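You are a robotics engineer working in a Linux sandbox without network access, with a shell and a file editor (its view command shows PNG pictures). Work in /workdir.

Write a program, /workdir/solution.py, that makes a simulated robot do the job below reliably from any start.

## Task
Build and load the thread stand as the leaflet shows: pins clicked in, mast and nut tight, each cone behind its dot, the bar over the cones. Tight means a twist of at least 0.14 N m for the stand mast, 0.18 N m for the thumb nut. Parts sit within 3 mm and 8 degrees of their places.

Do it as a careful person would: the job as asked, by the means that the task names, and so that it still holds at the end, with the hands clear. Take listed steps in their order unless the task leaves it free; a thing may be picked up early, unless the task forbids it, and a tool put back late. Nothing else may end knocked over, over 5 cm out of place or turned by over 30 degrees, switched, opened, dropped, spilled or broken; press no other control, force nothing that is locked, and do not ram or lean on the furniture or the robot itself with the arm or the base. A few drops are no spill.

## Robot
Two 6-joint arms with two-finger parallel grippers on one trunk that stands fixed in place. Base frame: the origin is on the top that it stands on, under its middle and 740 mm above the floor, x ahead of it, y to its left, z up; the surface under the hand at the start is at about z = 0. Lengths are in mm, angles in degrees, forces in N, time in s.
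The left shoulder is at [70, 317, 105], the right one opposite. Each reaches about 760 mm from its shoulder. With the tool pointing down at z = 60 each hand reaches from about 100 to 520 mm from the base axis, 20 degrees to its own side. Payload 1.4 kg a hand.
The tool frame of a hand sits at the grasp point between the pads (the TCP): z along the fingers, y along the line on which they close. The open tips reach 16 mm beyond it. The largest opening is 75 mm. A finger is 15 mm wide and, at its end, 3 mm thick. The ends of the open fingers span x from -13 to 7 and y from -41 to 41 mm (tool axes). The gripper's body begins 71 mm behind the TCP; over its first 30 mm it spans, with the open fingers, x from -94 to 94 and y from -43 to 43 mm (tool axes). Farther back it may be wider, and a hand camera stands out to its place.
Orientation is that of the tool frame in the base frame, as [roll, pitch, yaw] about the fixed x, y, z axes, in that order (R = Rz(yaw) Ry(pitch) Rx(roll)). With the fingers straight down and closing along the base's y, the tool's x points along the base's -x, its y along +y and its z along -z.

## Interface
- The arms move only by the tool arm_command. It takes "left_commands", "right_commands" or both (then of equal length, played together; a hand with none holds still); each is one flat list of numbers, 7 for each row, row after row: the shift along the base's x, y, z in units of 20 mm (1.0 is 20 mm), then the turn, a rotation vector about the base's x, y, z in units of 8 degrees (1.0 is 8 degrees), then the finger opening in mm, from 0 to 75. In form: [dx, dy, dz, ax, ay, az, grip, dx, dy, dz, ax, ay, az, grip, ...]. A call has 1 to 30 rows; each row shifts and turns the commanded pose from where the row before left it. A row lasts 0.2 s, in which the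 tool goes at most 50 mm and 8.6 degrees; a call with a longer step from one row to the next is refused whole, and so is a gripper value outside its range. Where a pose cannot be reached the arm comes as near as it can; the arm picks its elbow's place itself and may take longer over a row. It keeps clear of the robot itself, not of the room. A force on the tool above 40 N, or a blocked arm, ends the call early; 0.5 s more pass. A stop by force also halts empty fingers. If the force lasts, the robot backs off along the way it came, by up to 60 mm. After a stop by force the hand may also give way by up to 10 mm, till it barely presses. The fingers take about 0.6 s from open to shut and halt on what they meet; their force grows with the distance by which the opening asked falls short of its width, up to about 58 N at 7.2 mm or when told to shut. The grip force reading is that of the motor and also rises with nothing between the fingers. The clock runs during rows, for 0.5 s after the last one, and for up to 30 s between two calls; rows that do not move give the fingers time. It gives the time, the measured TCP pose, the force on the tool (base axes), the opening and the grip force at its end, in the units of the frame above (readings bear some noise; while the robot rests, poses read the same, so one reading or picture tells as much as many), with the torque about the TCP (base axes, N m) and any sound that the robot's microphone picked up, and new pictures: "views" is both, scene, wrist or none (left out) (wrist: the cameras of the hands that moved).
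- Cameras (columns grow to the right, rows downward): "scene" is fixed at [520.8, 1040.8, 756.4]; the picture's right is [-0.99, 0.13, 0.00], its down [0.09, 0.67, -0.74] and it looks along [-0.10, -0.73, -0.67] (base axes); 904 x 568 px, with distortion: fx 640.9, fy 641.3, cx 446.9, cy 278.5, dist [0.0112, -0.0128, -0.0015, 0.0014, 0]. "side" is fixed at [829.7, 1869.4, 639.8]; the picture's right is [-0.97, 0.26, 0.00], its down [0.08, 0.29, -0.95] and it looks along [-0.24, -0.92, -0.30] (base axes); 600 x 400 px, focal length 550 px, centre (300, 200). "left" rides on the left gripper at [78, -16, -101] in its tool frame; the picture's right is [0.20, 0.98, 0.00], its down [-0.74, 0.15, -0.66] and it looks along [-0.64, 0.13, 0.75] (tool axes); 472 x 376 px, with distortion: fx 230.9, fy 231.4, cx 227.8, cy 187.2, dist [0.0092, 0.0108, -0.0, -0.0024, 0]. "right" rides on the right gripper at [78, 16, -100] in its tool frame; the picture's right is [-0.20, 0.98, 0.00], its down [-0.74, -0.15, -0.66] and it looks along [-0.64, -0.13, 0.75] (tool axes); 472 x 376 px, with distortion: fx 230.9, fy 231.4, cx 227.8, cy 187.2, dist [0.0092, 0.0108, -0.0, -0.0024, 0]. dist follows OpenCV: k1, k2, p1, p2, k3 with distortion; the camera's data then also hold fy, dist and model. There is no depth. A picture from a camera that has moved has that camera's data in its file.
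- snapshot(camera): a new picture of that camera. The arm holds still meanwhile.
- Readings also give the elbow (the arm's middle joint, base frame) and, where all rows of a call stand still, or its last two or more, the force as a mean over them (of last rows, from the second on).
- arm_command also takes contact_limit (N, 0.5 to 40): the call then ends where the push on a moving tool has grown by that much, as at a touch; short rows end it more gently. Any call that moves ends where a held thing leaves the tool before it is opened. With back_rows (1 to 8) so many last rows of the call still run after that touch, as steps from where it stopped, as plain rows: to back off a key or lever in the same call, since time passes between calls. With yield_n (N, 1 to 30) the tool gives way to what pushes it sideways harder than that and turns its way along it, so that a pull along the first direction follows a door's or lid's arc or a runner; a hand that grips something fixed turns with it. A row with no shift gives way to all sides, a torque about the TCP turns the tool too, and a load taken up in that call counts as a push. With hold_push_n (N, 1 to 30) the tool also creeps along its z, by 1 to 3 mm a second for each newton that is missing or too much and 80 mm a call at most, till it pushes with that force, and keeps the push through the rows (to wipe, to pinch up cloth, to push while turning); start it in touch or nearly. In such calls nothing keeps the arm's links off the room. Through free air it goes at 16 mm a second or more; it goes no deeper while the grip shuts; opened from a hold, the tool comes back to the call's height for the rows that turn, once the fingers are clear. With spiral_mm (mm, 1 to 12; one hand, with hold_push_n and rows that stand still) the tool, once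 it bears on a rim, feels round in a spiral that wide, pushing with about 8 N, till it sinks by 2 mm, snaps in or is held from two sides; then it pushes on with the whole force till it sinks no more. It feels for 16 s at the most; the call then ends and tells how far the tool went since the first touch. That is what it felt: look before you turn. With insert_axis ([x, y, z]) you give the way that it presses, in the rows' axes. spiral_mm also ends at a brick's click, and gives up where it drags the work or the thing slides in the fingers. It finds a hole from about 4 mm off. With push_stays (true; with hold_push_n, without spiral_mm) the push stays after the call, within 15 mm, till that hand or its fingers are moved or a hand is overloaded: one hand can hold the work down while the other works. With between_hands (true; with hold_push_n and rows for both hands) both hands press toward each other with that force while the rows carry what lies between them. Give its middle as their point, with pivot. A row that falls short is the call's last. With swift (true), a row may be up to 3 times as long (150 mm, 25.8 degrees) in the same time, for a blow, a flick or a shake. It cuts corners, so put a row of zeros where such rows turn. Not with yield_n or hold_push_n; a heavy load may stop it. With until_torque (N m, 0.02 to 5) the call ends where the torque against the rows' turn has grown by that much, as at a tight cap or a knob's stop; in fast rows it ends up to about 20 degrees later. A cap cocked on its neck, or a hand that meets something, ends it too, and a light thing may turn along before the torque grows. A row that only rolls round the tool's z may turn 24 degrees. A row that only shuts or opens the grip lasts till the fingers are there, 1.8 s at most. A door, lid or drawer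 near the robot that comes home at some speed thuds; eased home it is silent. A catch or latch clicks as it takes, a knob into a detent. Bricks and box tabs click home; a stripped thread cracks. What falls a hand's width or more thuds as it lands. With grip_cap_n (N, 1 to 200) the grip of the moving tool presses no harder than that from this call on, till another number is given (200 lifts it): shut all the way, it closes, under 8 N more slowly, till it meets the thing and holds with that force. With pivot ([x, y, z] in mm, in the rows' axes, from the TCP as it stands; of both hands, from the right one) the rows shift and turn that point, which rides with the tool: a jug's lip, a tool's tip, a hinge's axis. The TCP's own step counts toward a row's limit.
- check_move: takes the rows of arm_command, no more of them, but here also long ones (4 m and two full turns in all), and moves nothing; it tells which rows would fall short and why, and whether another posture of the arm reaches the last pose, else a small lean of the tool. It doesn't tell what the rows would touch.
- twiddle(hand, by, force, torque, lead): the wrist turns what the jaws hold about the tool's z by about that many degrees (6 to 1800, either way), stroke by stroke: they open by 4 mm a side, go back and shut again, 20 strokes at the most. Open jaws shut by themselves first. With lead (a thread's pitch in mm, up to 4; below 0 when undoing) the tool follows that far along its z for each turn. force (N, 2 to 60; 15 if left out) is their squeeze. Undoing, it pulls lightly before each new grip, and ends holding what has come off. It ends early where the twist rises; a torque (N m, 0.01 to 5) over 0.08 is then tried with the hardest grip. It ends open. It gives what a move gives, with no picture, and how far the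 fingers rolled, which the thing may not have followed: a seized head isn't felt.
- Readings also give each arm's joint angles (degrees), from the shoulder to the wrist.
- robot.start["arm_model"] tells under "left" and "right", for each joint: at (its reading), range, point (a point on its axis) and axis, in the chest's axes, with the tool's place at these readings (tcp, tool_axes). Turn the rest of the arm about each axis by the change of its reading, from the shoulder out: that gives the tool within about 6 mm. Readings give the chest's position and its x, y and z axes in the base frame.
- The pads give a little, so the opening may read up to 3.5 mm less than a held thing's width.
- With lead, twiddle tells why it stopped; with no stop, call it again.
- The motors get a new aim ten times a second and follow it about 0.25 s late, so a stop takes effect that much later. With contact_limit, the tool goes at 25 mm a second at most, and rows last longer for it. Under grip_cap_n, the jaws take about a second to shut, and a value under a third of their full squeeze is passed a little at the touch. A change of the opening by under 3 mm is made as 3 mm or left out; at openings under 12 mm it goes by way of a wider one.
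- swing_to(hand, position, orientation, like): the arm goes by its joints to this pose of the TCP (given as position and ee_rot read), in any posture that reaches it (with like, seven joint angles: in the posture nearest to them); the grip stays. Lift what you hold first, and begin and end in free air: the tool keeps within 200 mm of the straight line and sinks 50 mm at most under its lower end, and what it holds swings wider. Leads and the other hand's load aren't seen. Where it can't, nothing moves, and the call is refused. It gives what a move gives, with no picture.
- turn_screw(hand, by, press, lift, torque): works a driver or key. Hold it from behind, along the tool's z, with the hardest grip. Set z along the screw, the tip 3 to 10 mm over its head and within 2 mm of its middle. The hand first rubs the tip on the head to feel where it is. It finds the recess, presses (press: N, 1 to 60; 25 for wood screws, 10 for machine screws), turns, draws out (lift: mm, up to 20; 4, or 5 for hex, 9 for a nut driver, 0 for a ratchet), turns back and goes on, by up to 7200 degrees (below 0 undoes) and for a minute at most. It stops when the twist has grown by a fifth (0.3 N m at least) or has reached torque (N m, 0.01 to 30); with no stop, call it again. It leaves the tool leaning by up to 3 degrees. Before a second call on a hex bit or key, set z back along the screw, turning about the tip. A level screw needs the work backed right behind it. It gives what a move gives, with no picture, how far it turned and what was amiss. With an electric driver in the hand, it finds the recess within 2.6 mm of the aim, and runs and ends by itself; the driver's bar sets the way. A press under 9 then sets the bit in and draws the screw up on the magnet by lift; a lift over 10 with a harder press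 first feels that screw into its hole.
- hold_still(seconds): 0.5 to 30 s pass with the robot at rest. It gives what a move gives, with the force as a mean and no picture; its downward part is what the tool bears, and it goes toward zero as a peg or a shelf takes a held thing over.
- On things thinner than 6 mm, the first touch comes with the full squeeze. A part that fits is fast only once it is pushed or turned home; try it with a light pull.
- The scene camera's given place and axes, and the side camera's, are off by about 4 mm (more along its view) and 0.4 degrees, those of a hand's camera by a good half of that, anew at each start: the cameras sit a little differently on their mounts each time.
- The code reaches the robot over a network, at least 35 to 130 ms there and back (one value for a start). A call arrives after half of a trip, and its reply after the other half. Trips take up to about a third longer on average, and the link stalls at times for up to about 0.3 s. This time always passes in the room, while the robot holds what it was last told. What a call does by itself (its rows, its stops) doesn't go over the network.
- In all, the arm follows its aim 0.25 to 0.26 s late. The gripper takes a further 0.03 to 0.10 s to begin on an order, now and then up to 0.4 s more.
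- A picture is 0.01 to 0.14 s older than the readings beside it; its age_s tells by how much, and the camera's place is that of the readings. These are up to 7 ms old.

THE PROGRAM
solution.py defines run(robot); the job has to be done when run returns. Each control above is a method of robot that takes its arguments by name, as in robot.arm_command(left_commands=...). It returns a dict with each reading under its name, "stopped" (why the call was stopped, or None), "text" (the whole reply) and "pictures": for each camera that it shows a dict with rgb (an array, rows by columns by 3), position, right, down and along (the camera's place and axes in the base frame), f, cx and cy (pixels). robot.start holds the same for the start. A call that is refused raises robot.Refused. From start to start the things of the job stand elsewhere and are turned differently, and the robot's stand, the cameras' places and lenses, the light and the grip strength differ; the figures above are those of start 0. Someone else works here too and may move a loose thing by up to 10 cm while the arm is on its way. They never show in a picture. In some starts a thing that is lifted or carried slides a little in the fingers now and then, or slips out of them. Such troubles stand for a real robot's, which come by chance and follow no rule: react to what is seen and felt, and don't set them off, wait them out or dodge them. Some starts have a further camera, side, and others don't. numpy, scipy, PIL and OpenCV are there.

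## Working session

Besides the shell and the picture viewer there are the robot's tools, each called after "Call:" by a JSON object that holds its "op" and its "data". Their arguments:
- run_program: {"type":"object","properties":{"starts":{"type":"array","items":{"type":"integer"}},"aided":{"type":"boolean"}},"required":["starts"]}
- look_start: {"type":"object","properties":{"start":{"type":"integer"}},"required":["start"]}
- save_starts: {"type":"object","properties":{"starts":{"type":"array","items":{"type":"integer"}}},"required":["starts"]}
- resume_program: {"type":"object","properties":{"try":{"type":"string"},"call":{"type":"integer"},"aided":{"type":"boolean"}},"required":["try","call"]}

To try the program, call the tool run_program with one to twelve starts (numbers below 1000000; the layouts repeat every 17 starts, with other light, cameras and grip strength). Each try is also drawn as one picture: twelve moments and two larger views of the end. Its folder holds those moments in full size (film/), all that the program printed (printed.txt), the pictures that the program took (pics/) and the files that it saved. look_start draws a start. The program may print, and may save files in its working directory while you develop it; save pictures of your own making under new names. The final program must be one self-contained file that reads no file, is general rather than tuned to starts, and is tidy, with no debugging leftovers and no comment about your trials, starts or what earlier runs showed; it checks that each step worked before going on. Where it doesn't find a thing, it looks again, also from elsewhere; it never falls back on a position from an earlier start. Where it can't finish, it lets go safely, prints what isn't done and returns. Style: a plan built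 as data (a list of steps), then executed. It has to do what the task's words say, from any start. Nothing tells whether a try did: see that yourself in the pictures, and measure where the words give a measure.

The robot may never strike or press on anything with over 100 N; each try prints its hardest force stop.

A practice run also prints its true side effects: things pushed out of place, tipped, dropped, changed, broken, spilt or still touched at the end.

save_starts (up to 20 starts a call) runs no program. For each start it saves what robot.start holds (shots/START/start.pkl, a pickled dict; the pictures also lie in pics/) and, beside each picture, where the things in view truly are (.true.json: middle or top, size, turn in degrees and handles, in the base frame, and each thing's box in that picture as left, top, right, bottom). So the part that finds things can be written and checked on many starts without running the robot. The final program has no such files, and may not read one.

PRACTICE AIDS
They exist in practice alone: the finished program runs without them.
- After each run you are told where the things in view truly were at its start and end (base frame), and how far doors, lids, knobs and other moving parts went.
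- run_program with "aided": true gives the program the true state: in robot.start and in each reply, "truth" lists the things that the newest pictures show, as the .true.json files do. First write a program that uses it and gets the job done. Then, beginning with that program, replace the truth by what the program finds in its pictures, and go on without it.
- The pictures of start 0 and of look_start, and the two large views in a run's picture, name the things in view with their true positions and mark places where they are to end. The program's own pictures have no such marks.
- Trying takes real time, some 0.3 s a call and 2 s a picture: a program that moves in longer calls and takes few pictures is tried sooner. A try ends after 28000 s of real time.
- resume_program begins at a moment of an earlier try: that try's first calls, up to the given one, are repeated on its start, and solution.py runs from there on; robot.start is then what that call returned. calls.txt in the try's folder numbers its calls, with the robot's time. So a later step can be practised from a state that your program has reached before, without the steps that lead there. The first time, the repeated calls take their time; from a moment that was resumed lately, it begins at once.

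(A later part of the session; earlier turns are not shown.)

```bash
cd /workdir && cat dev/src/45_find.py dev/src/50_world.py dev/src/65_survey.py
```

```text
# ---------------------------------------------------------------- finding things anew

CELL = 4.0
MAP_X, MAP_Y = np.meshgrid(np.arange(-80, 880, CELL), np.arange(-760, 760, CELL), indexing="ij")
# A thing's tone, level cuts through it, and a rim round it that shows the bare table; cuts and rim
# are given as (z, half width, half length or 0 if round).
CUTS = {"plate": ("mint", [(12, 56, 168)], (0, 70, 183)),
        "bar": ("white", [(8, 8, 146)], (0, 20, 160)),
        "cone": (None, [(15, 22, 0), (50, 20, 0), (85, 17, 0)], (0, 36, 0)),
        "holder": ("white", [(2, 25, 0), (20, 13, 0), (37, 11, 0)], (0, 36, 0)),
        "cushion": ("pink", [(25, 11, 0)], (0, 28, 0)),
        "nut": ("dark", [(6, 10, 0), (15, 10, 0)], (0, 24, 0)),
        "mast": ("dark", [(138, 8, 0), (150, 8, 0)], (144, 30, 0))}


def stencil(half_width, half_length, yaw, rim=False):
    """Weights that average a map over a disc or a turned rectangle, or one side of its rim."""
    reach = int(np.hypot(half_width, half_length) / CELL) + 3
    x, y = CELL * np.mgrid[-reach:reach + 1, -reach:reach + 1]
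    c, s, _ = towards(yaw)
    across, along = c * x + s * y, c * y - s * x
    depth = (np.maximum(np.abs(across) - half_width, np.abs(along) - half_length)
             if half_length else np.hypot(x, y) - half_width)
    weights = (np.abs(depth - CELL) <= CELL) & (across > 0) if rim else depth <= 0
    return weights.astype(np.float32) / weights.sum()


class Search:
    """What some views show where the things that are known leave them free."""

    def __init__(self, views, known):
        self.views = [(view, np.where(view.hidden(known), -1, view.tones())) for view in views]

    def evidence(self, z, values, otherwise):
        """The mean worth of the tones that the views show at each cell of a level plane."""
        table = np.array([values.get(tone, otherwise) for tone in TONES] + [0], np.float32)
        total, count = 0, 0.3
        for view, tones in self.views:
            if z not in view.maps:
                local = carry(inv(view.pose()), np.stack([MAP_X, MAP_Y, 0 * MAP_X + z], -1))
                uv = view.pixels(local)
                index = view.lookup(np.arange(tones.size).reshape(tones.shape), uv)
                view.maps[z] = np.where(view.inside(uv) & (local[..., 2] > 30), index, -1)
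            shown = np.append(tones, -1)[view.maps[z]]
            total, count = total + table[shown], count + (shown >= 0)
        return (total / count).astype(np.float32)

    def places(self, kind, colour=None, count=8):
        """The poses on the table at which the views' tones best suit a thing."""
        tone, cuts, rim = CUTS[kind]
        tone = tone or colour
        worth = {tone: 1, "wood": -1, "grey": 0.7 if tone == "white" else 0.2}
        layers = [self.evidence(z, worth, -0.2) for z, *_ in cuts]
        ground = self.evidence(rim[0], {tone: -1, "wood": 1}, -0.2)
        best, best_yaw = np.full(MAP_X.shape, -9.0), np.zeros(MAP_X.shape)
        for yaw in range(0, 180, 3) if rim[2] else [0]:
            inner = np.mean([cv2.filter2D(layer, -1, stencil(*cut[1:], yaw))
                             for layer, cut in zip(layers, cuts)], 0)
            sides = [cv2.filter2D(ground, -1, stencil(*rim[1:], yaw + turn, True))
                     for turn in range(0, 360, 180 if rim[2] else 90)]
            outer = np.min(sides, 0) + np.mean(sides, 0)
            merit = np.where((inner > 0.1) & (MAP_X > -20), inner + 0.4 * outer, -9)
            best_yaw[merit > best] = yaw
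            best = np.maximum(best, merit)
        found = []
        while len(found) < count and best.max() > 0.15:
            k = np.unravel_index(best.argmax(), best.shape)
            found.append(pose((MAP_X[k], MAP_Y[k], 0), yaw=best_yaw[k]))
            best[np.hypot(MAP_X - MAP_X[k], MAP_Y - MAP_Y[k]) < 30] = -9
        return found

    def racks(self):
        """For each likely collar of the mast, the turns of the rack that suit the edges best."""
        marks = [(x, y, z) for x in (-24.3, 24.3) for y in range(-110, 111, 20) for z in (0, 9.5)]
        marks += [(x, y, z) for x in (-5, 5) for y in RACK_PINS for z in (18, 26, 50, 65, 80, 90)]
        found = []
        for T in self.places("mast", count=4):
            poses = [T @ pose(yaw=yaw) @ pose((0, -RACK_MAST, 0)) for yaw in range(0, 360, 2)]
            points, merit = np.array([carry(P, marks) for P in poses]), 0
            for view, tones in self.views:
                uv = view.project(points)
                seen = view.inside(uv) & (view.lookup(tones, uv) >= 0)
                merit += (view.lookup(view.wood_edges(), uv) * seen).sum(1) / (seen.sum(1) + 20)
            peaks = np.flatnonzero((merit > np.roll(merit, 1)) & (merit >= np.roll(merit, -1)))
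            found += [(merit[k], poses[k]) for k in peaks]
        return [T for _, T in sorted(found, key=lambda pair: -pair[0])[:6]]

    def dots(self, T):
        """The thread colour at each dot of a plate at T, and how many samples showed it."""
        votes = np.zeros((len(STATIONS), len(TONES) + 1))
        for (view, tones), x, y in itertools.product(self.views, (-4, 0, 4), (-4, 0, 4)):
            uv = view.project(carry(T, [(DOT_X + x, at + y, PLATE_TOP) for at in STATIONS]))
            votes[range(len(STATIONS)), view.lookup(tones, uv)] += view.inside(uv)
        votes[:, TONES.index("red")] += votes[:, TONES.index("pink")]
        order = max(itertools.permutations(THREAD_COLOURS),
                    key=lambda o: sum(v[TONES.index(c)] for v, c in zip(votes, o)))
        return order, np.array([v[TONES.index(c)] for v, c in zip(votes, order)])


# ---------------------------------------------------------------- the robot and its surroundings

LOOSE = [("holder", None)] * 4 + [("cone", c) for c in THREAD_COLOURS] \
    + [("bar", None), ("nut", None), ("cushion", None)]
IN_RACK = [("mast", pose((0, RACK_MAST, RACK_FLOOR)), spread(0.6, 0.1, 0.7))] \
    + [("pin", pose((0, y, RACK_FLOOR)), spread(0.5, 0.1, 1)) for y in RACK_PINS]
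LEAFLET_ON_EASEL = pose((-55, 0, 130), rot((0, -60 * DEG, 0)))


class Arm:
    """An arm's read joint angles (q), those it was told (aim), and where its tool truly is."""

    def __init__(self, belief, side, start):
        self.side, self.held, self.grip, self.parked = side, None, OPEN, False
        self.joints = Joints(belief, side)
        self.read(start)
        self.tool = Frame(belief, self.joints, pose(), spread(1, 1, 0.3, 0.3))
        mount = inv(self.joints.pose()) @ camera_pose(start["pictures"][side])
        self.camera = Frame(belief, self.tool, mount, spread(2, 3.5, 0.25, 0.25))
        self.aim = self.q.copy()
        self.lag, self.way, self.doubt = FRICTION_LAG.copy(), np.zeros(6), 1.0

    def angles_in(self, reply):
        R = Rotation.from_euler("xyz", reply[f"{self.side}_ee_rot"], degrees=True).as_matrix()
        q = inverse(self.side, pose(reply[f"{self.side}_position"], R))[0]
        coarse = np.delete(reply[f"{self.side}_joint angles"], 2)
        return q if np.abs(q - coarse).max() < 1.5 else coarse

    def read(self, reply):
        self.q, self.gap = self.angles_in(reply), reply[f"{self.side}_finger_gap"]
        self.force = np.array(reply[f"{self.side}_force"])
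        self.torque = np.array(reply[f"{self.side}_torque"])
        self.joints.update(self.q)

    def angles_for(self, T):
        """The readings at which the tool truly is at these poses."""
        T = inv(self.joints.base.value) @ T @ inv(self.tool.value)
        return inverse(self.side, T) - self.joints.error()

    def tool_at(self, q):
        T = forward(self.side, q + self.joints.error())[0]
        return self.joints.base.value @ T @ self.tool.value

    def give(self, q, push):
        """How far the joints give way when the TCP presses down with a force."""
        T, points, axes = (a[0] for a in forward(self.side, q + self.joints.error()))
        return push * np.cross(T[:3, 3] - points, axes)[:, 2] / 1000 / STIFFNESS

    def learn(self, miss, way, moved):
        """Adapt to the sag and friction that made the joints miss their goal; the more so, the
        farther they have moved."""
        self.doubt += 0.06 + min(moved / 25, 1)
        self.doubt /= self.doubt + 1
        self.aim = self.aim - self.doubt * miss * np.abs(way)
        self.lag = np.clip(self.lag + 0.07 * miss * way, 0.6 * FRICTION_LAG, 1.8 * FRICTION_LAG)

    def balls_at(self, q, hand):
        """The given balls of the hand followed by those of the links, for rows of readings."""
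        T, points, axes = forward(self.side, q + self.joints.error())
        T = self.joints.base.value @ T @ self.tool.value
        points += (carry(self.joints.base.value, points) - points) * np.c_[[0, 0, 0.5, 1, 1, 1]]
        centres = hand[:, :3] @ T[:, :3, :3].transpose(0, 2, 1) + T[:, None, :3, 3]
        radii = np.broadcast_to(hand[:, 3:], (len(T), len(hand), 1))
        return np.concatenate([np.dstack([centres, radii]), link_balls(points, axes, self.side)], 1)

    def balls(self):
        return np.vstack([self.balls_at(self.q, hand_balls(self.side, self.gap))[0],
                          foot_balls(self.side)])


class World:
    """Keeps track of the robot and the things from readings and pictures."""

    def __init__(self, robot):
        self.robot, self.belief, start = robot, Belief(), robot.start
        self.arms = {side: Arm(self.belief, side, start) for side in SIGN}
        self.table = Frame(self.belief, None, pose(), spread(12, yaw=0.6))
        self.scene = Frame(self.belief, self.table, camera_pose(start["pictures"]["scene"]),
                           spread(4, 7, 0.4, 0.4))
        self.gains = {name: np.ones(3) for name in start["pictures"]}
        self.things, self.plate, self.rack, self.dots = [], None, None, None
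        for side, arm in self.arms.items():
            view = self.view(side, start["pictures"][side])
            fit(self.belief, view, [Fingers(arm.tool, arm.gap)], [])

    def call(self, control, **arguments):
        reply = getattr(self.robot, control)(**arguments)
        if "left_position" in reply:
            for arm in self.arms.values():
                arm.read(reply)
        return reply

    def other(self, arm):
        return self.arms["left" if arm.side == "right" else "right"]

    def all(self, kind, colour=None):
        return [t for t in self.things if t.kind == kind and t.colour == colour]

    def add(self, kind, parent, value, sigma, colour=None):
        self.things.append(Thing(self.belief, kind, parent, value, sigma, colour))
        return self.things[-1]

    def view(self, name, picture):
        arm = self.arms.get(name)
        balls = np.vstack([POLE_BALLS] + [a.balls() for a in self.arms.values() if a is not arm])
        view = View(picture, arm.camera if arm else self.scene, balls)
        if arm:
            view.covered = view.silhouette(carry(arm.tool.pose(), piece)
                                           for piece in hand_outlines(name, arm.gap))
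        self.gains[name] = view.balance(self.gains[name])
        return view

    def look(self, name, picture=None):
        """Take a picture and learn from it; view.support tells how well each thing fitted."""
        picture = picture or self.call("snapshot", camera=name)["pictures"][name]
        view = self.view(name, picture)
        for thing in self.things:
            if thing.parent is self.table:
                self.belief.loosen(thing.index, spread(0.1, yaw=0.03))
        self.match(view, [t for t in self.things if t.kind != "easel"], 0.4)
        if name in self.arms:
            view.camera = Fixed(self.table, view.pose())
        note("look", name, view)  # DBG
        return view

    def match(self, view, group, needed, leeway=1000.0):
        support = fit(self.belief, view, group, self.things, needed, leeway) if group else []
        view.support.update(zip(group, support))
        return support

    def trial(self, views, group, needed=0.55, leeway=10.0):
        """Fit a group to views; returns its number of visible outline points and the share of
        them that lie on edges, both counted over the views that show it best."""
        ranked = sorted(views, key=lambda view: -len(Edges(view, group, self.things)))[:3]
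        for view in ranked:
            self.match(view, group, needed, leeway)
        support = [s for view in ranked for s in Edges(view, group, self.things).support()]
        count = sum(n for n, _ in support)
        return count, sum(n * share for n, share in support) / max(count, 1)

    def best_of(self, views, group, poses, needed=0.62, enough=0.85):
        """Move the first of a group to that one of the poses from which the group fits best."""
        best, kept, saved = needed, None, self.belief.save()
        for T in poses:
            group[0].put(self.table, inv(self.table.pose()) @ T,
                         spread(40, 0.1, 0.03, 4 * bool(group[0].shape.slabs)))
            count, share = self.trial(views, group)
            if count >= 25 and share > best:
                best, kept = share, self.belief.save()
            self.belief.restore(saved)
            if best > enough:
                break
        if kept:
            self.belief.restore(kept)
        return kept is not None

    def vacant(self, T, group):
        """Whether a thing could stand at T without cutting into others or the robot's feet."""
        point = carry(T, [(0, 0, 4)])
        feet = np.vstack([POLE_BALLS[:1], *(foot_balls(side)[:1] for side in SIGN)])
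        return (norm(feet[:, :2] - point[:, :2]) > 60).all() and all(
            other.shape.distance(carry(inv(other.pose()), point))[0] > 8
            for other in self.things if other not in group)

    def locate(self, views, thing):
        """Look for a thing all over the table; it keeps its old place if it is not found."""
        group = [thing] + [t for t in self.things if t.rides_on(thing)]
        search = Search(views, [t for t in self.things if t not in group])
        if thing.kind == "rack":
            return self.best_of(views, group, search.racks(), 0.5, 0.65)
        poses = [T for T in search.places(thing.kind, thing.colour) if self.vacant(T, group)]
        if thing.kind == "plate":
            poses = [T @ pose(yaw=yaw) for T in poses[:2] for yaw in (0, 180)]
            return self.best_of(views, group, poses, 0.65, 1)
        return self.best_of(views, group, poses[:5])

    def discover(self, views, kind, colour=None, riders=()):
        """Add a thing, with those that ride on it, if the views show one."""
        count = len(self.things)
        thing = self.add(kind, self.table, pose((0, 0, -500)), spread(), colour)
        for rider, value, sigma in riders:
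            self.add(rider, thing, value, sigma)
        if self.locate(views, thing):
            return thing
        while len(self.things) > count:
            gone = self.things.pop()
            for view in views:
                view.support.pop(gone, None)
            self.belief.drop_last()
        return None


# ---------------------------------------------------------------- surveying the table

ABOVE_ALL = 205.0
TABLE_GRID = np.array([(x, y, 0.0) for x in range(60, 800, 40) for y in range(-680, 700, 40)])


class Surveyor(Mover):
    """Finds the things at the start, and again when one is not where it was."""

    def missing(self):
        wanted = [("plate", None), ("rack", None), *LOOSE]
        for thing in self.things:
            if (thing.kind, thing.colour) in wanted:
                wanted.remove((thing.kind, thing.colour))
        return wanted

    def take_stock(self, views):
        """Add all that the views show; big things first, as they hide or resemble small ones."""
        if not self.plate:
            self.plate = self.discover(views, "plate")
            if not self.plate:
                return
            self.add_leaflet(views)
        self.rack = self.rack or self.discover(views, "rack", riders=IN_RACK)
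        for kind, colour in dict.fromkeys(self.missing()):
            while (kind, colour) in self.missing() and self.rack and self.discover(views, kind, colour):
                pass
        order, votes = Search(views, []).dots(self.plate.pose())
        if not self.dots and votes.min() >= 10:
            self.dots, self.plate.shape = order, plate_shape(order)

    def add_leaflet(self, views):
        """The leaflet stands on its easel behind the plate."""
        easel = self.add("easel", self.table, pose(), spread())
        leaflet = self.add("leaflet", easel, LEAFLET_ON_EASEL, spread(1, 1, 0.5, 0.1))
        fits, saved = [], self.belief.save()
        for y in (-55, -115, 5):
            easel.put(self.table, self.plate.value @ pose((250, y, 0)), spread(25, yaw=4))
            count, share = self.trial(views, [leaflet], 0.45, 100)
            fits.append((count * share ** 3, self.belief.save()))
            self.belief.restore(saved)
        self.belief.restore(max(fits, key=lambda entry: entry[0])[1])

    def overlook(self, arms, points, worth, floor=0.0):
        """Look at some points with the hand's camera that can see them best."""
        arm, q = self.vantage(arms, points, worth, floor)
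        if arm:
            self.travel(arm, q, floor=floor)
        return self.look((arm or arms[0]).side)

    def open_ground(self):
        """Points of the table within reach, and not behind the plate's back edge."""
        points = TABLE_GRID[np.any([norm(TABLE_GRID - arm_base(s)) < 740 for s in SIGN], 0)]
        if self.plate:
            points = points[carry(inv(self.plate.pose()), points)[:, 0] < BACK_OF_TABLE - 40]
        for easel in self.all("easel"):
            points = points[easel.shape.distance(carry(inv(easel.pose()), points)) > 10]
        return points

    def survey(self):
        arms = list(self.arms.values())
        views = [self.view("scene", self.robot.start["pictures"]["scene"])]
        for arm in arms:
            self.rise(arm)
        views.append(self.look("scene"))
        self.take_stock(views)
        points = self.open_ground()
        worth = np.ones(len(points))
        for k in range(12):
            if k < len(arms) and self.plate:
                marks = self.plate.at([(x, y, 10) for x in (-60, 60) for y in (-170, -60, 60, 170)])
                views.append(self.overlook([arms[k]], marks, np.ones(len(marks)), ABOVE_ALL))
            elif self.missing() or not self.dots:
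                views.append(self.overlook(arms, points, worth, ABOVE_ALL))
            else:
                return
            worth *= 1 - 0.8 * sight(views[-1].pose(), points)
            self.take_stock(views)
        if self.missing() or not self.dots:
            raise Trouble(f"could not find: {[kind for kind, _ in self.missing()] or 'the dots'}")
```

```bash
cd /workdir && cat dev/src/60_move.py dev/src/70_grasp.py
```

```text
# ---------------------------------------------------------------- keeping clear

BACK_OF_TABLE = 350.0  # in the plate's frame
TRAVEL_MARGIN = 18.0


class Space:
    """The room that one arm has with its fingers at some gap. With work (a thing and a pose for it),
    the empty hand is at that thing, and its fingertips may come close to what lies under it."""

    def __init__(self, world, arm, gap, floor=0.0, alone=False, work=None):
        self.arm, self.floor = arm, floor
        self.hand, poses = hand_balls(arm.side, gap), {t: t.pose() for t in world.things}
        if work:
            poses.update([work])
        elif arm.held:
            balls = arm.held.shape.balls()
            balls[:, :3] = carry(arm.held.value, balls[:, :3])
            self.hand = np.vstack([self.hand, balls])
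            del poses[arm.held]
        self.slack = np.r_[(self.hand[:, 2] > -10) * 9.0 * bool(work), np.zeros(LINK_BALLS)]
        self.solids = [(inv(T), t.shape, bool(work) and t.shape.distance(
            carry(inv(T), [work[1][:3, 3]]))[0] < 15) for t, T in poses.items()]
        self.back = inv(world.plate.pose())[0] if world.plate else np.zeros(4)
        other = world.other(arm)
        self.robot = np.vstack([POLE_BALLS, foot_balls(other.side) if alone else other.balls()])

    def clearance(self, q):
        """The least distance from anything, for rows of readings; -99 where out of range."""
        q = np.atleast_2d(q)
        out, valid = np.full(len(q), -99.0), joint_margin(q) > 1.5
        if not valid.any():
            return out
        balls = self.arm.balls_at(q[valid], self.hand)
        centres, radii = balls[..., :3].reshape(-1, 3), balls[..., 3].ravel()
        slack = np.tile(self.slack, len(balls))
        gaps = np.minimum(centres[:, 2] + slack,
                          BACK_OF_TABLE - centres @ self.back[:3] - self.back[3])
        for to_local, shape, under in self.solids:
            local = carry(to_local, centres)
            near = ((local[:, 2] < shape.height + radii + 40)
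                    & (norm(local[:, :2]) < shape.radius + radii + 40))
            if near.any():
                gaps[near] = np.minimum(gaps[near], shape.distance(local[near]) + under * slack[near])
        gaps = (gaps - radii).reshape(len(balls), -1)
        count = len(self.hand)
        hand = balls[:, :count]
        low = (hand[..., 2] - hand[..., 3] + self.slack[:count]).min(1) - self.floor
        outer = np.concatenate([hand[:, ::3], balls[:, count - 1:]], 1)
        apart = cdist(outer[..., :3].reshape(-1, 3), self.robot[:, :3]) - self.robot[:, 3]
        apart = (apart.min(1).reshape(len(balls), -1) - outer[..., 3]).min(1) - 12
        foot = np.broadcast_to(foot_balls(self.arm.side), (len(balls), 2, 4))
        own = np.concatenate([balls[:, -10:], foot], 1)
        inner = (norm(hand[:, :, None, :3] - own[:, None, :, :3]) - hand[:, :, None, 3]
                 - own[:, None, :, 3]).min((1, 2))
        out[valid] = np.min([gaps.min(1), low, apart, inner], 0)
        return out

    def marks(self, q):
        """A few points of the arm, side by side, whose shift measures the length of a move."""
        balls = self.arm.balls_at(q, np.array([(0, 0, 0, 0), (80, 0, -100, 0), (0, 60, -60, 0)]))
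        return balls[:, [0, 1, 2, 5], :3].reshape(len(balls), -1) / 2

    def passable(self, a, b, margin, ends=(99, 99)):
        """Whether the straight way in joint space is clear; near tight ends less will do."""
        length = norm(np.diff(self.marks(np.linspace(a, b, 5)), axis=0)).sum()
        t = np.linspace(0, 1, 3 + int(length / 9))
        needed = np.minimum(margin, np.minimum(ends[0] - 1 + 0.12 * length * t,
                                               ends[1] - 1 + 0.12 * length * (1 - t)))
        q = a + t[:, None] * (b - a)
        return all((self.clearance(q[k::4]) > needed[k::4]).all() for k in (2, 0, 1, 3))

    def route(self, start, goal, rng, margin=TRAVEL_MARGIN):
        """The shortest clear chain of postures over a random road map, or None."""
        ends = self.clearance([start, goal])
        if self.passable(start, goal, margin, ends):
            return [goal]
        near = []
        for T in self.arm.tool_at(np.array([start, goal])):
            for k in range(70):
                by = rng.normal(size=3) * k * [0.8, 0.8, 0] + UP * rng.uniform(10, 50 + 2 * k)
                lean = -T[:3, 1] * rng.uniform(0, 0.5 * k) * DEG + UP * rng.normal() * k * 0.4 * DEG
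                near.append(shifted(turned(T, lean, T[:3, 3]), by))
        nodes = np.vstack([self.arm.angles_for(np.array(near)), postures(self.arm, rng, 250)])
        nodes = np.vstack([start, goal, nodes[self.clearance(nodes) > margin + 3]])
        ends = np.r_[ends, np.full(len(nodes), 99)]
        marks = self.marks(nodes)
        cost, clear = cdist(marks, marks) + 0.6 * cdist(nodes, nodes) + 25, set()
        cost *= 1 + cost / 3000
        for _ in range(500):
            length, before = dijkstra(cost, indices=1, return_predecessors=True)
            if not np.isfinite(length[0]):
                break
            chain = [0]
            while chain[-1] != 1:
                chain.append(before[chain[-1]])
            for a, b in zip(chain, chain[1:]):
                if (a, b) not in clear and not self.passable(*nodes[[a, b]], margin, ends[[a, b]]):
                    cost[a, b] = cost[b, a] = 0
                    break
                clear.add((a, b))
            else:
                return list(nodes[chain[1:]])
        return None


def postures(arm, rng, count, heights=(130, 380), reach=(170, 520)):
    """Random postures with the fingers' closing line level."""
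    azimuth = -SIGN[arm.side] * rng.uniform(-75, 100, count)
    poses = [tool_pose(arm_base(arm.side) * [1, 1, 0] + rng.uniform(*reach) * towards(a)
                       + UP * rng.uniform(*heights), a + rng.normal() * 35, rng.uniform(5, 65))
             for a in azimuth]
    q = arm.angles_for(np.array(poses))
    return q[(joint_margin(q) > 4) & (q[:, 1] > -40)]


# ---------------------------------------------------------------- moving

def rows_along(side, start, path, pace):
    """The angles at which the rows end that lead through a list of angles, easing in and out."""
    fine = np.vstack([start] + [np.linspace(a, b, 2 + int(np.abs(b - a).max() * 2))[1:]
                                for a, b in zip([start, *path], path)])
    T = forward(side, fine)[0]
    turns = Rotation.from_matrix(T[1:, :3, :3] @ T[:-1, :3, :3].transpose(0, 2, 1)).magnitude()
    steps = np.maximum(norm(np.diff(T[:, :3, 3], axis=0)), turns / DEG * 5.5)
    steps = np.maximum(steps, np.abs(np.diff(fine, axis=0)).max(1) * 4.5) + 1e-9
    way = np.r_[0, np.cumsum(steps)]
    middle = way[1:] - steps / 2
    speed = np.minimum(pace, np.sqrt(40 + 22 * np.minimum(middle, way[-1] - middle)))
    clock = np.r_[0, np.cumsum(steps / speed)]
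    ticks = np.linspace(0, clock[-1], 2 + int(clock[-1]))[1:]
    return np.stack([np.interp(ticks, clock, angles) for angles in fine.T], 1)


def commands(side, start, ends, grips):
    T = forward(side, np.vstack([start, ends]))[0]
    turns = Rotation.from_matrix(T[1:, :3, :3] @ T[:-1, :3, :3].transpose(0, 2, 1)).as_rotvec()
    rows = np.c_[np.diff(T[:, :3, 3], axis=0) / 20, turns / DEG / 8, np.broadcast_to(grips, len(ends))]
    return {f"{side}_commands": rows.ravel().tolist()}


class Mover(World):
    """Moves the arms: along planned routes, along lines, and in fine steps."""

    def __init__(self, robot):
        super().__init__(robot)
        self.rng = np.random.default_rng(0)

    def play(self, arm, ends, grips=None, **options):
        """Command one row for each set of angles."""
        grips = np.broadcast_to(np.clip(arm.grip if grips is None else grips, 0, OPEN), len(ends))
        for k in range(0, len(ends), 30):
            part = slice(k, k + 30)
            reply = self.call("arm_command", **options,
                              **commands(arm.side, arm.aim, ends[part], grips[part]))
            arm.aim, arm.grip = ends[part][-1], float(grips[part][-1])
            if reply["stopped"] or "out of reach" in reply["text"]:
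                arm.aim = arm.q.copy()
                return {**reply, "stopped": reply["stopped"] or "out of reach"}
        return reply

    def follow(self, arm, path, pace=40.0, push=None, **options):
        """Go through a list of angles, leading each joint by the lag of its friction. With push,
        the hand is expected to bear on something, and presses down by that much."""
        aims, before, moved = [], arm.q, np.abs(path[-1] - arm.q).max()
        for q in path:
            way = np.sign(q - before) * (np.abs(q - before) > 0.04)
            arm.way, before = np.where(way, way, arm.way / 2), q
            aims.append(q + arm.lag * arm.way + arm.give(q, push or 0))
        reply = self.play(arm, rows_along(arm.side, arm.aim, aims, pace), **options)
        if reply["stopped"] and not options:
            raise Trouble(f"the {arm.side} arm was stopped: {reply['stopped']}")
        if push is None and not reply["stopped"]:
            arm.learn((path[-1] - arm.q).clip(-1.5, 1.5), way, moved)
        return reply

    def set_grip(self, arm, gap, **options):
        return self.play(arm, arm.aim[None], gap, **options)

    def relax(self, arm):
        """Stop pressing and twisting."""
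        arm.way = np.zeros(6)
        self.play(arm, np.linspace(arm.aim, arm.q, 4)[1:])

    def line(self, arm, T):
        """Readings along the straight line from the tool's pose to T."""
        start = arm.tool.pose()
        count = 1 + int(norm(T[:3, 3] - start[:3, 3]) / 10 + angle_between(start, T) / 4)
        q = arm.angles_for(np.array([blend(start, T, (k + 1) / count) for k in range(count)]))
        if joint_margin(q).min() < 0:
            raise Trouble(f"the {arm.side} arm cannot reach along its line")
        return q

    def steer(self, arm, T, pace=12.0, **options):
        return self.follow(arm, self.line(arm, T), pace, **options)

    def alight(self, arm, T):
        """Come down to T with a run-up in every joint, so that their friction acts the same way
        each time, and as it will on the way further down."""
        q, above = arm.angles_for(np.array([T, shifted(T, 2 * UP)]))
        self.follow(arm, [above + 0.25 * np.sign(above - q), q], 7)

    def settle(self, arm, T, within, tries=6, height=2.0):
        """Steer until the tool is that near to T, sideways and in height."""
        for _ in range(tries):
            miss = T[:3, 3] - arm.tool.at()
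            note("  settle", miss, angle_between(T, arm.tool.pose()))  # DBG
            if norm(miss[:2]) < within and abs(miss[2]) < height \
                    and angle_between(T, arm.tool.pose()) < 1.5:
                return True
            self.steer(arm, T)
        return False

    def travel(self, arm, goal, gap=None, floor=0.0):
        """Go to a posture by a clear route; the other arm makes way if it has to."""
        gap = arm.gap if gap is None else gap
        for attempt in range(4):
            space = Space(self, arm, max(gap, arm.gap), floor=floor)
            apart = Space(self, arm, max(gap, arm.gap), floor=floor, alone=True)
            if attempt == 1 or space.clearance(goal) < min(apart.clearance(goal)[0], 35):
                self.make_way(self.other(arm), arm, goal, floor)
                space = Space(self, arm, max(gap, arm.gap), floor=floor)
            path = space.route(arm.q, goal, self.rng, TRAVEL_MARGIN - 3 * attempt)
            if path:
                arm.parked = False
                if not arm.held:
                    arm.grip = gap
                return self.follow(arm, path, 28 if arm.held else 42)
        raise Trouble(f"there is no clear way for the {arm.side} arm")

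    def make_way(self, arm, user, goal, floor=0.0):
        """Draw an arm back to a posture far from where the other one is and wants to be."""
        space = Space(self, arm, arm.gap, floor=floor)
        q = postures(arm, self.rng, 400, (240, 320), (170, 300))
        q = q[space.clearance(q) > TRAVEL_MARGIN + 12]
        wanted = user.balls_at(np.linspace(user.q, goal, 4), hand_balls(user.side, OPEN)[::6])
        mine = arm.balls_at(q, space.hand[::6])
        apart = cdist(mine[..., :3].reshape(-1, 3), wanted[..., :3].reshape(-1, 3))
        merit = apart.reshape(len(q), -1).min(1).clip(0, 330) - 0.6 * np.abs(q[:, 0] - 10) \
            - 0.4 * np.abs(q[:, 4] - 90) - 0.3 * np.abs(q[:, 5])
        for k in np.argsort(-merit)[:3]:
            path = space.route(arm.q, q[k], self.rng)
            if path:
                self.follow(arm, path)
                arm.parked = True
                return

    def rise(self, arm):
        """Lift a hand from its first pose to above all that stands on the table."""
        T, base = arm.tool.pose(), arm_base(arm.side)
        azimuth = bearing(T[:3, 3] - base)
        lifted = tool_pose(T[:3, 3] + 55 * UP, bearing(-T[:3, 0]), 18)
        high = tool_pose(base * [1, 1, 0] + 290 * towards(azimuth) + 265 * UP, azimuth, 35)
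        self.follow(arm, [*self.line(arm, lifted), arm.angles_for(high)[0]], 25)

    def vantage(self, arms, points, worth, floor=0.0):
        """The arm and posture from which a hand's camera sees the most worth of some points."""
        best = (0, None, None)
        for arm in arms:
            q = postures(arm, self.rng, 500, (max(floor, 60) + 30, 330), (150, 460))
            q = q[Space(self, arm, arm.gap, floor=floor).clearance(q) > TRAVEL_MARGIN + 4]
            for angles, T in zip(q, arm.tool_at(q) @ arm.camera.value):
                merit = worth @ sight(T, points) / (1 + norm(angles - arm.q) / 900)
                best = max(best, (merit, arm, angles), key=lambda entry: entry[0])
        return best[1:]


def sight(camera, points):
    """How well a hand's camera shows points, in the part of its picture clear of the fingers."""
    x, y, z = carry(inv(camera), points).T
    rays = points - camera[:3, 3]
    steep = np.clip(-unit(rays)[:, 2] / 0.6, 0, 1)
    return ((np.abs(x) < 0.9 * z) & (y > -0.7 * z) & (y < -0.2 * z)) * steep \
        * np.clip(380 / norm(rays), 0, 1) ** 2


# ---------------------------------------------------------------- choosing how to hold things

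@dataclass(frozen=True)
class Grip:
    """How a kind of thing is held."""
    height: float  # of the TCP above the thing's foot
    width: float  # of the thing between the pads
    squeeze: float
    lean: float  # the preferred angle between the fingers and the thing's axis
    setback: float = 0.0  # how far the TCP stays short of that axis
    spins: tuple = tuple(range(0, 360, 10))  # directions, in the thing's frame, to reach along

    @property
    def wide(self):
        return self.width + 26

    @property
    def loose(self):
        return self.width + 16

    def tool(self, spin, lean):
        """The tool's pose in the thing's frame."""
        return tool_pose(self.height * UP - self.setback * towards(spin), spin, lean)


GRIPS = {"mast": Grip(134, 24, 40, 25), "pin": Grip(60, 12, 60, 15),
         "holder": Grip(26, 31, 30, 15), "cone": Grip(82, 44, 25, 20),
         "bar": Grip(20, 22, 60, 35, 8, (90, 270)), "nut": Grip(21, 29, 40, 35, 6),
         "cushion": Grip(27.5, 38, 25, 40, 6)}
LEANS = np.arange(5, 56, 5.0)
LIFT = 32.0


@dataclass
class Reach:
    """One way for an arm to have a thing in hand at some place."""
    merit: float
    arm: Arm = None
    place: Fixed = None  # where the thing is, or is to go
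    lean: float = 0.0
    spin: float = 0.0
    standoff: np.ndarray = None  # from where the open hand comes, or whither it leaves


NO_REACH = Reach(-99.0)


def ease(q):
    """A penalty, zero or less, for postures near the arm's limits or with a much bent wrist."""
    q = np.nan_to_num(q)
    return -(0.8 * (12 - joint_margin(q)).clip(0) + 0.25 * (40 - q[..., 2]).clip(0)
             + 0.05 * np.abs(q[..., 4] - 90) + 0.02 * np.abs(q[..., 5]))


def comfort(space, poses):
    """The merit of poses of the tool, by their room and their posture; -99 where impossible."""
    q = space.arm.angles_for(poses)
    room = space.clearance(q)
    return np.where(room < 3, -99, 3 * (room - 9).clip(None, 0) + 0.5 * room.clip(9, 22) + ease(q))


def reaches(world, arm, thing, place, gap, rise, sweep):
    """For each lean, the best reach at a thing at a place with the fingers open by gap. The thing
    comes or leaves straight up by rise, and is turned by sweep to either side."""
    grip, T = GRIPS[thing.kind], place.pose()
    space = Space(world, arm, gap, alone=True, work=(thing, T))
    options = list(itertools.product(LEANS, grip.spins))
    tools = np.array([T @ grip.tool(spin, lean) for lean, spin in options])
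    merit = np.full(len(options), 99.0)

    def worth(poses):
        out, live = np.full(len(poses), -99.0), merit > -20
        if live.any():
            out[live] = comfort(space, poses[live])
        return out

    def moved(by):
        out = tools.copy()
        out[:, :3, 3] += by
        return out

    for turn in {0, sweep, -sweep, sweep / 2, -sweep / 2}:
        merit = np.minimum(merit, worth(T @ pose(yaw=turn) @ inv(T) @ tools))
    for part in (1, 0.5):
        merit = np.minimum(merit, worth(moved(part * rise * UP)) + 3)
    top = max(carry(T, piece)[:, 2].max() for piece in thing.shape.hulls)
    ways = [np.outer(top + 40 - tools[:, 2, 3], UP),
            np.cross(UP, tools[:, :3, 1]) * (grip.width / 2 + 45) + 25 * UP]
    exits = [np.min([worth(moved(part * way)) + 4 * part for part in (1, 0.7, 0.35)], 0) - 2 * k
             for k, way in enumerate(ways)]
    merit = np.minimum(merit, np.max(exits, 0))
    best = dict.fromkeys(LEANS, NO_REACH)
    for k, (lean, spin) in enumerate(options):
        if merit[k] > best[lean].merit:
            best[lean] = Reach(merit[k], arm, place, lean, spin, ways[np.argmax(exits, 0)[k]][k])
    return list(best.values())


def takes(world, thing, place):
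    """The reaches, by arm and lean, for taking a thing that stands at a place."""
    return [reach for arm in world.arms.values()
            for reach in reaches(world, arm, thing, place, GRIPS[thing.kind].wide, LIFT, 0)]


def puts(world, thing, places, rise=LIFT, sweep=0):
    """The reaches, by arm and lean, for putting a thing at the best of some places."""
    found = [[reach for arm in world.arms.values()
              for reach in reaches(world, arm, thing, place, GRIPS[thing.kind].loose, rise, sweep)]
             for place in places]
    return [max(rivals, key=lambda reach: reach.merit) for rivals in zip(*found)]


@dataclass
class Carry:
    """A thing with a take and a put by the same arm at the same lean."""
    thing: Thing
    take: Reach
    put: Reach

    @property
    def merit(self):
        merits = self.take.merit, self.put.merit
        return min(merits) + 0.2 * max(merits) - 0.12 * abs(self.put.lean - GRIPS[self.thing.kind].lean)


def best_carry(thing, take_reaches, put_reaches):
    return max((Carry(thing, *pair) for pair in zip(take_reaches, put_reaches)), key=lambda c: c.merit)


def free_spots(world, thing, count):
    """Places on the bare table between the arms and the plate, well away from everything else."""
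    spots, balls = [], thing.shape.balls()
    for _ in range(40 * count):
        T = world.table.pose() @ pose(world.rng.uniform((170, -330, 0), (600, 400, 0)),
                                      yaw=world.rng.uniform(0, 180))
        points = carry(T, balls[:, :3])
        gaps = [other.shape.distance(carry(inv(other.pose()), points)).min()
                for other in world.things if other is not thing]
        if min(gaps) > 45 and points[:, 0].min() > 135 and len(spots) < count:
            spots.append(Fixed(world.table, T))
    return spots


def relay(world, thing, put_reaches):
    """The best way in two carries by a spot on the table: its merit and the first carry."""
    first_takes, best = takes(world, thing, thing), (-99.0, None)
    for spot in free_spots(world, thing, 30):
        second = best_carry(thing, takes(world, thing, spot), put_reaches)
        if second.merit > best[0]:
            first = best_carry(thing, first_takes, puts(world, thing, [spot]))
            best = max(best, (min(first.merit, second.merit), first), key=lambda entry: entry[0])
        if best[0] > 6:
            break
    return best
```

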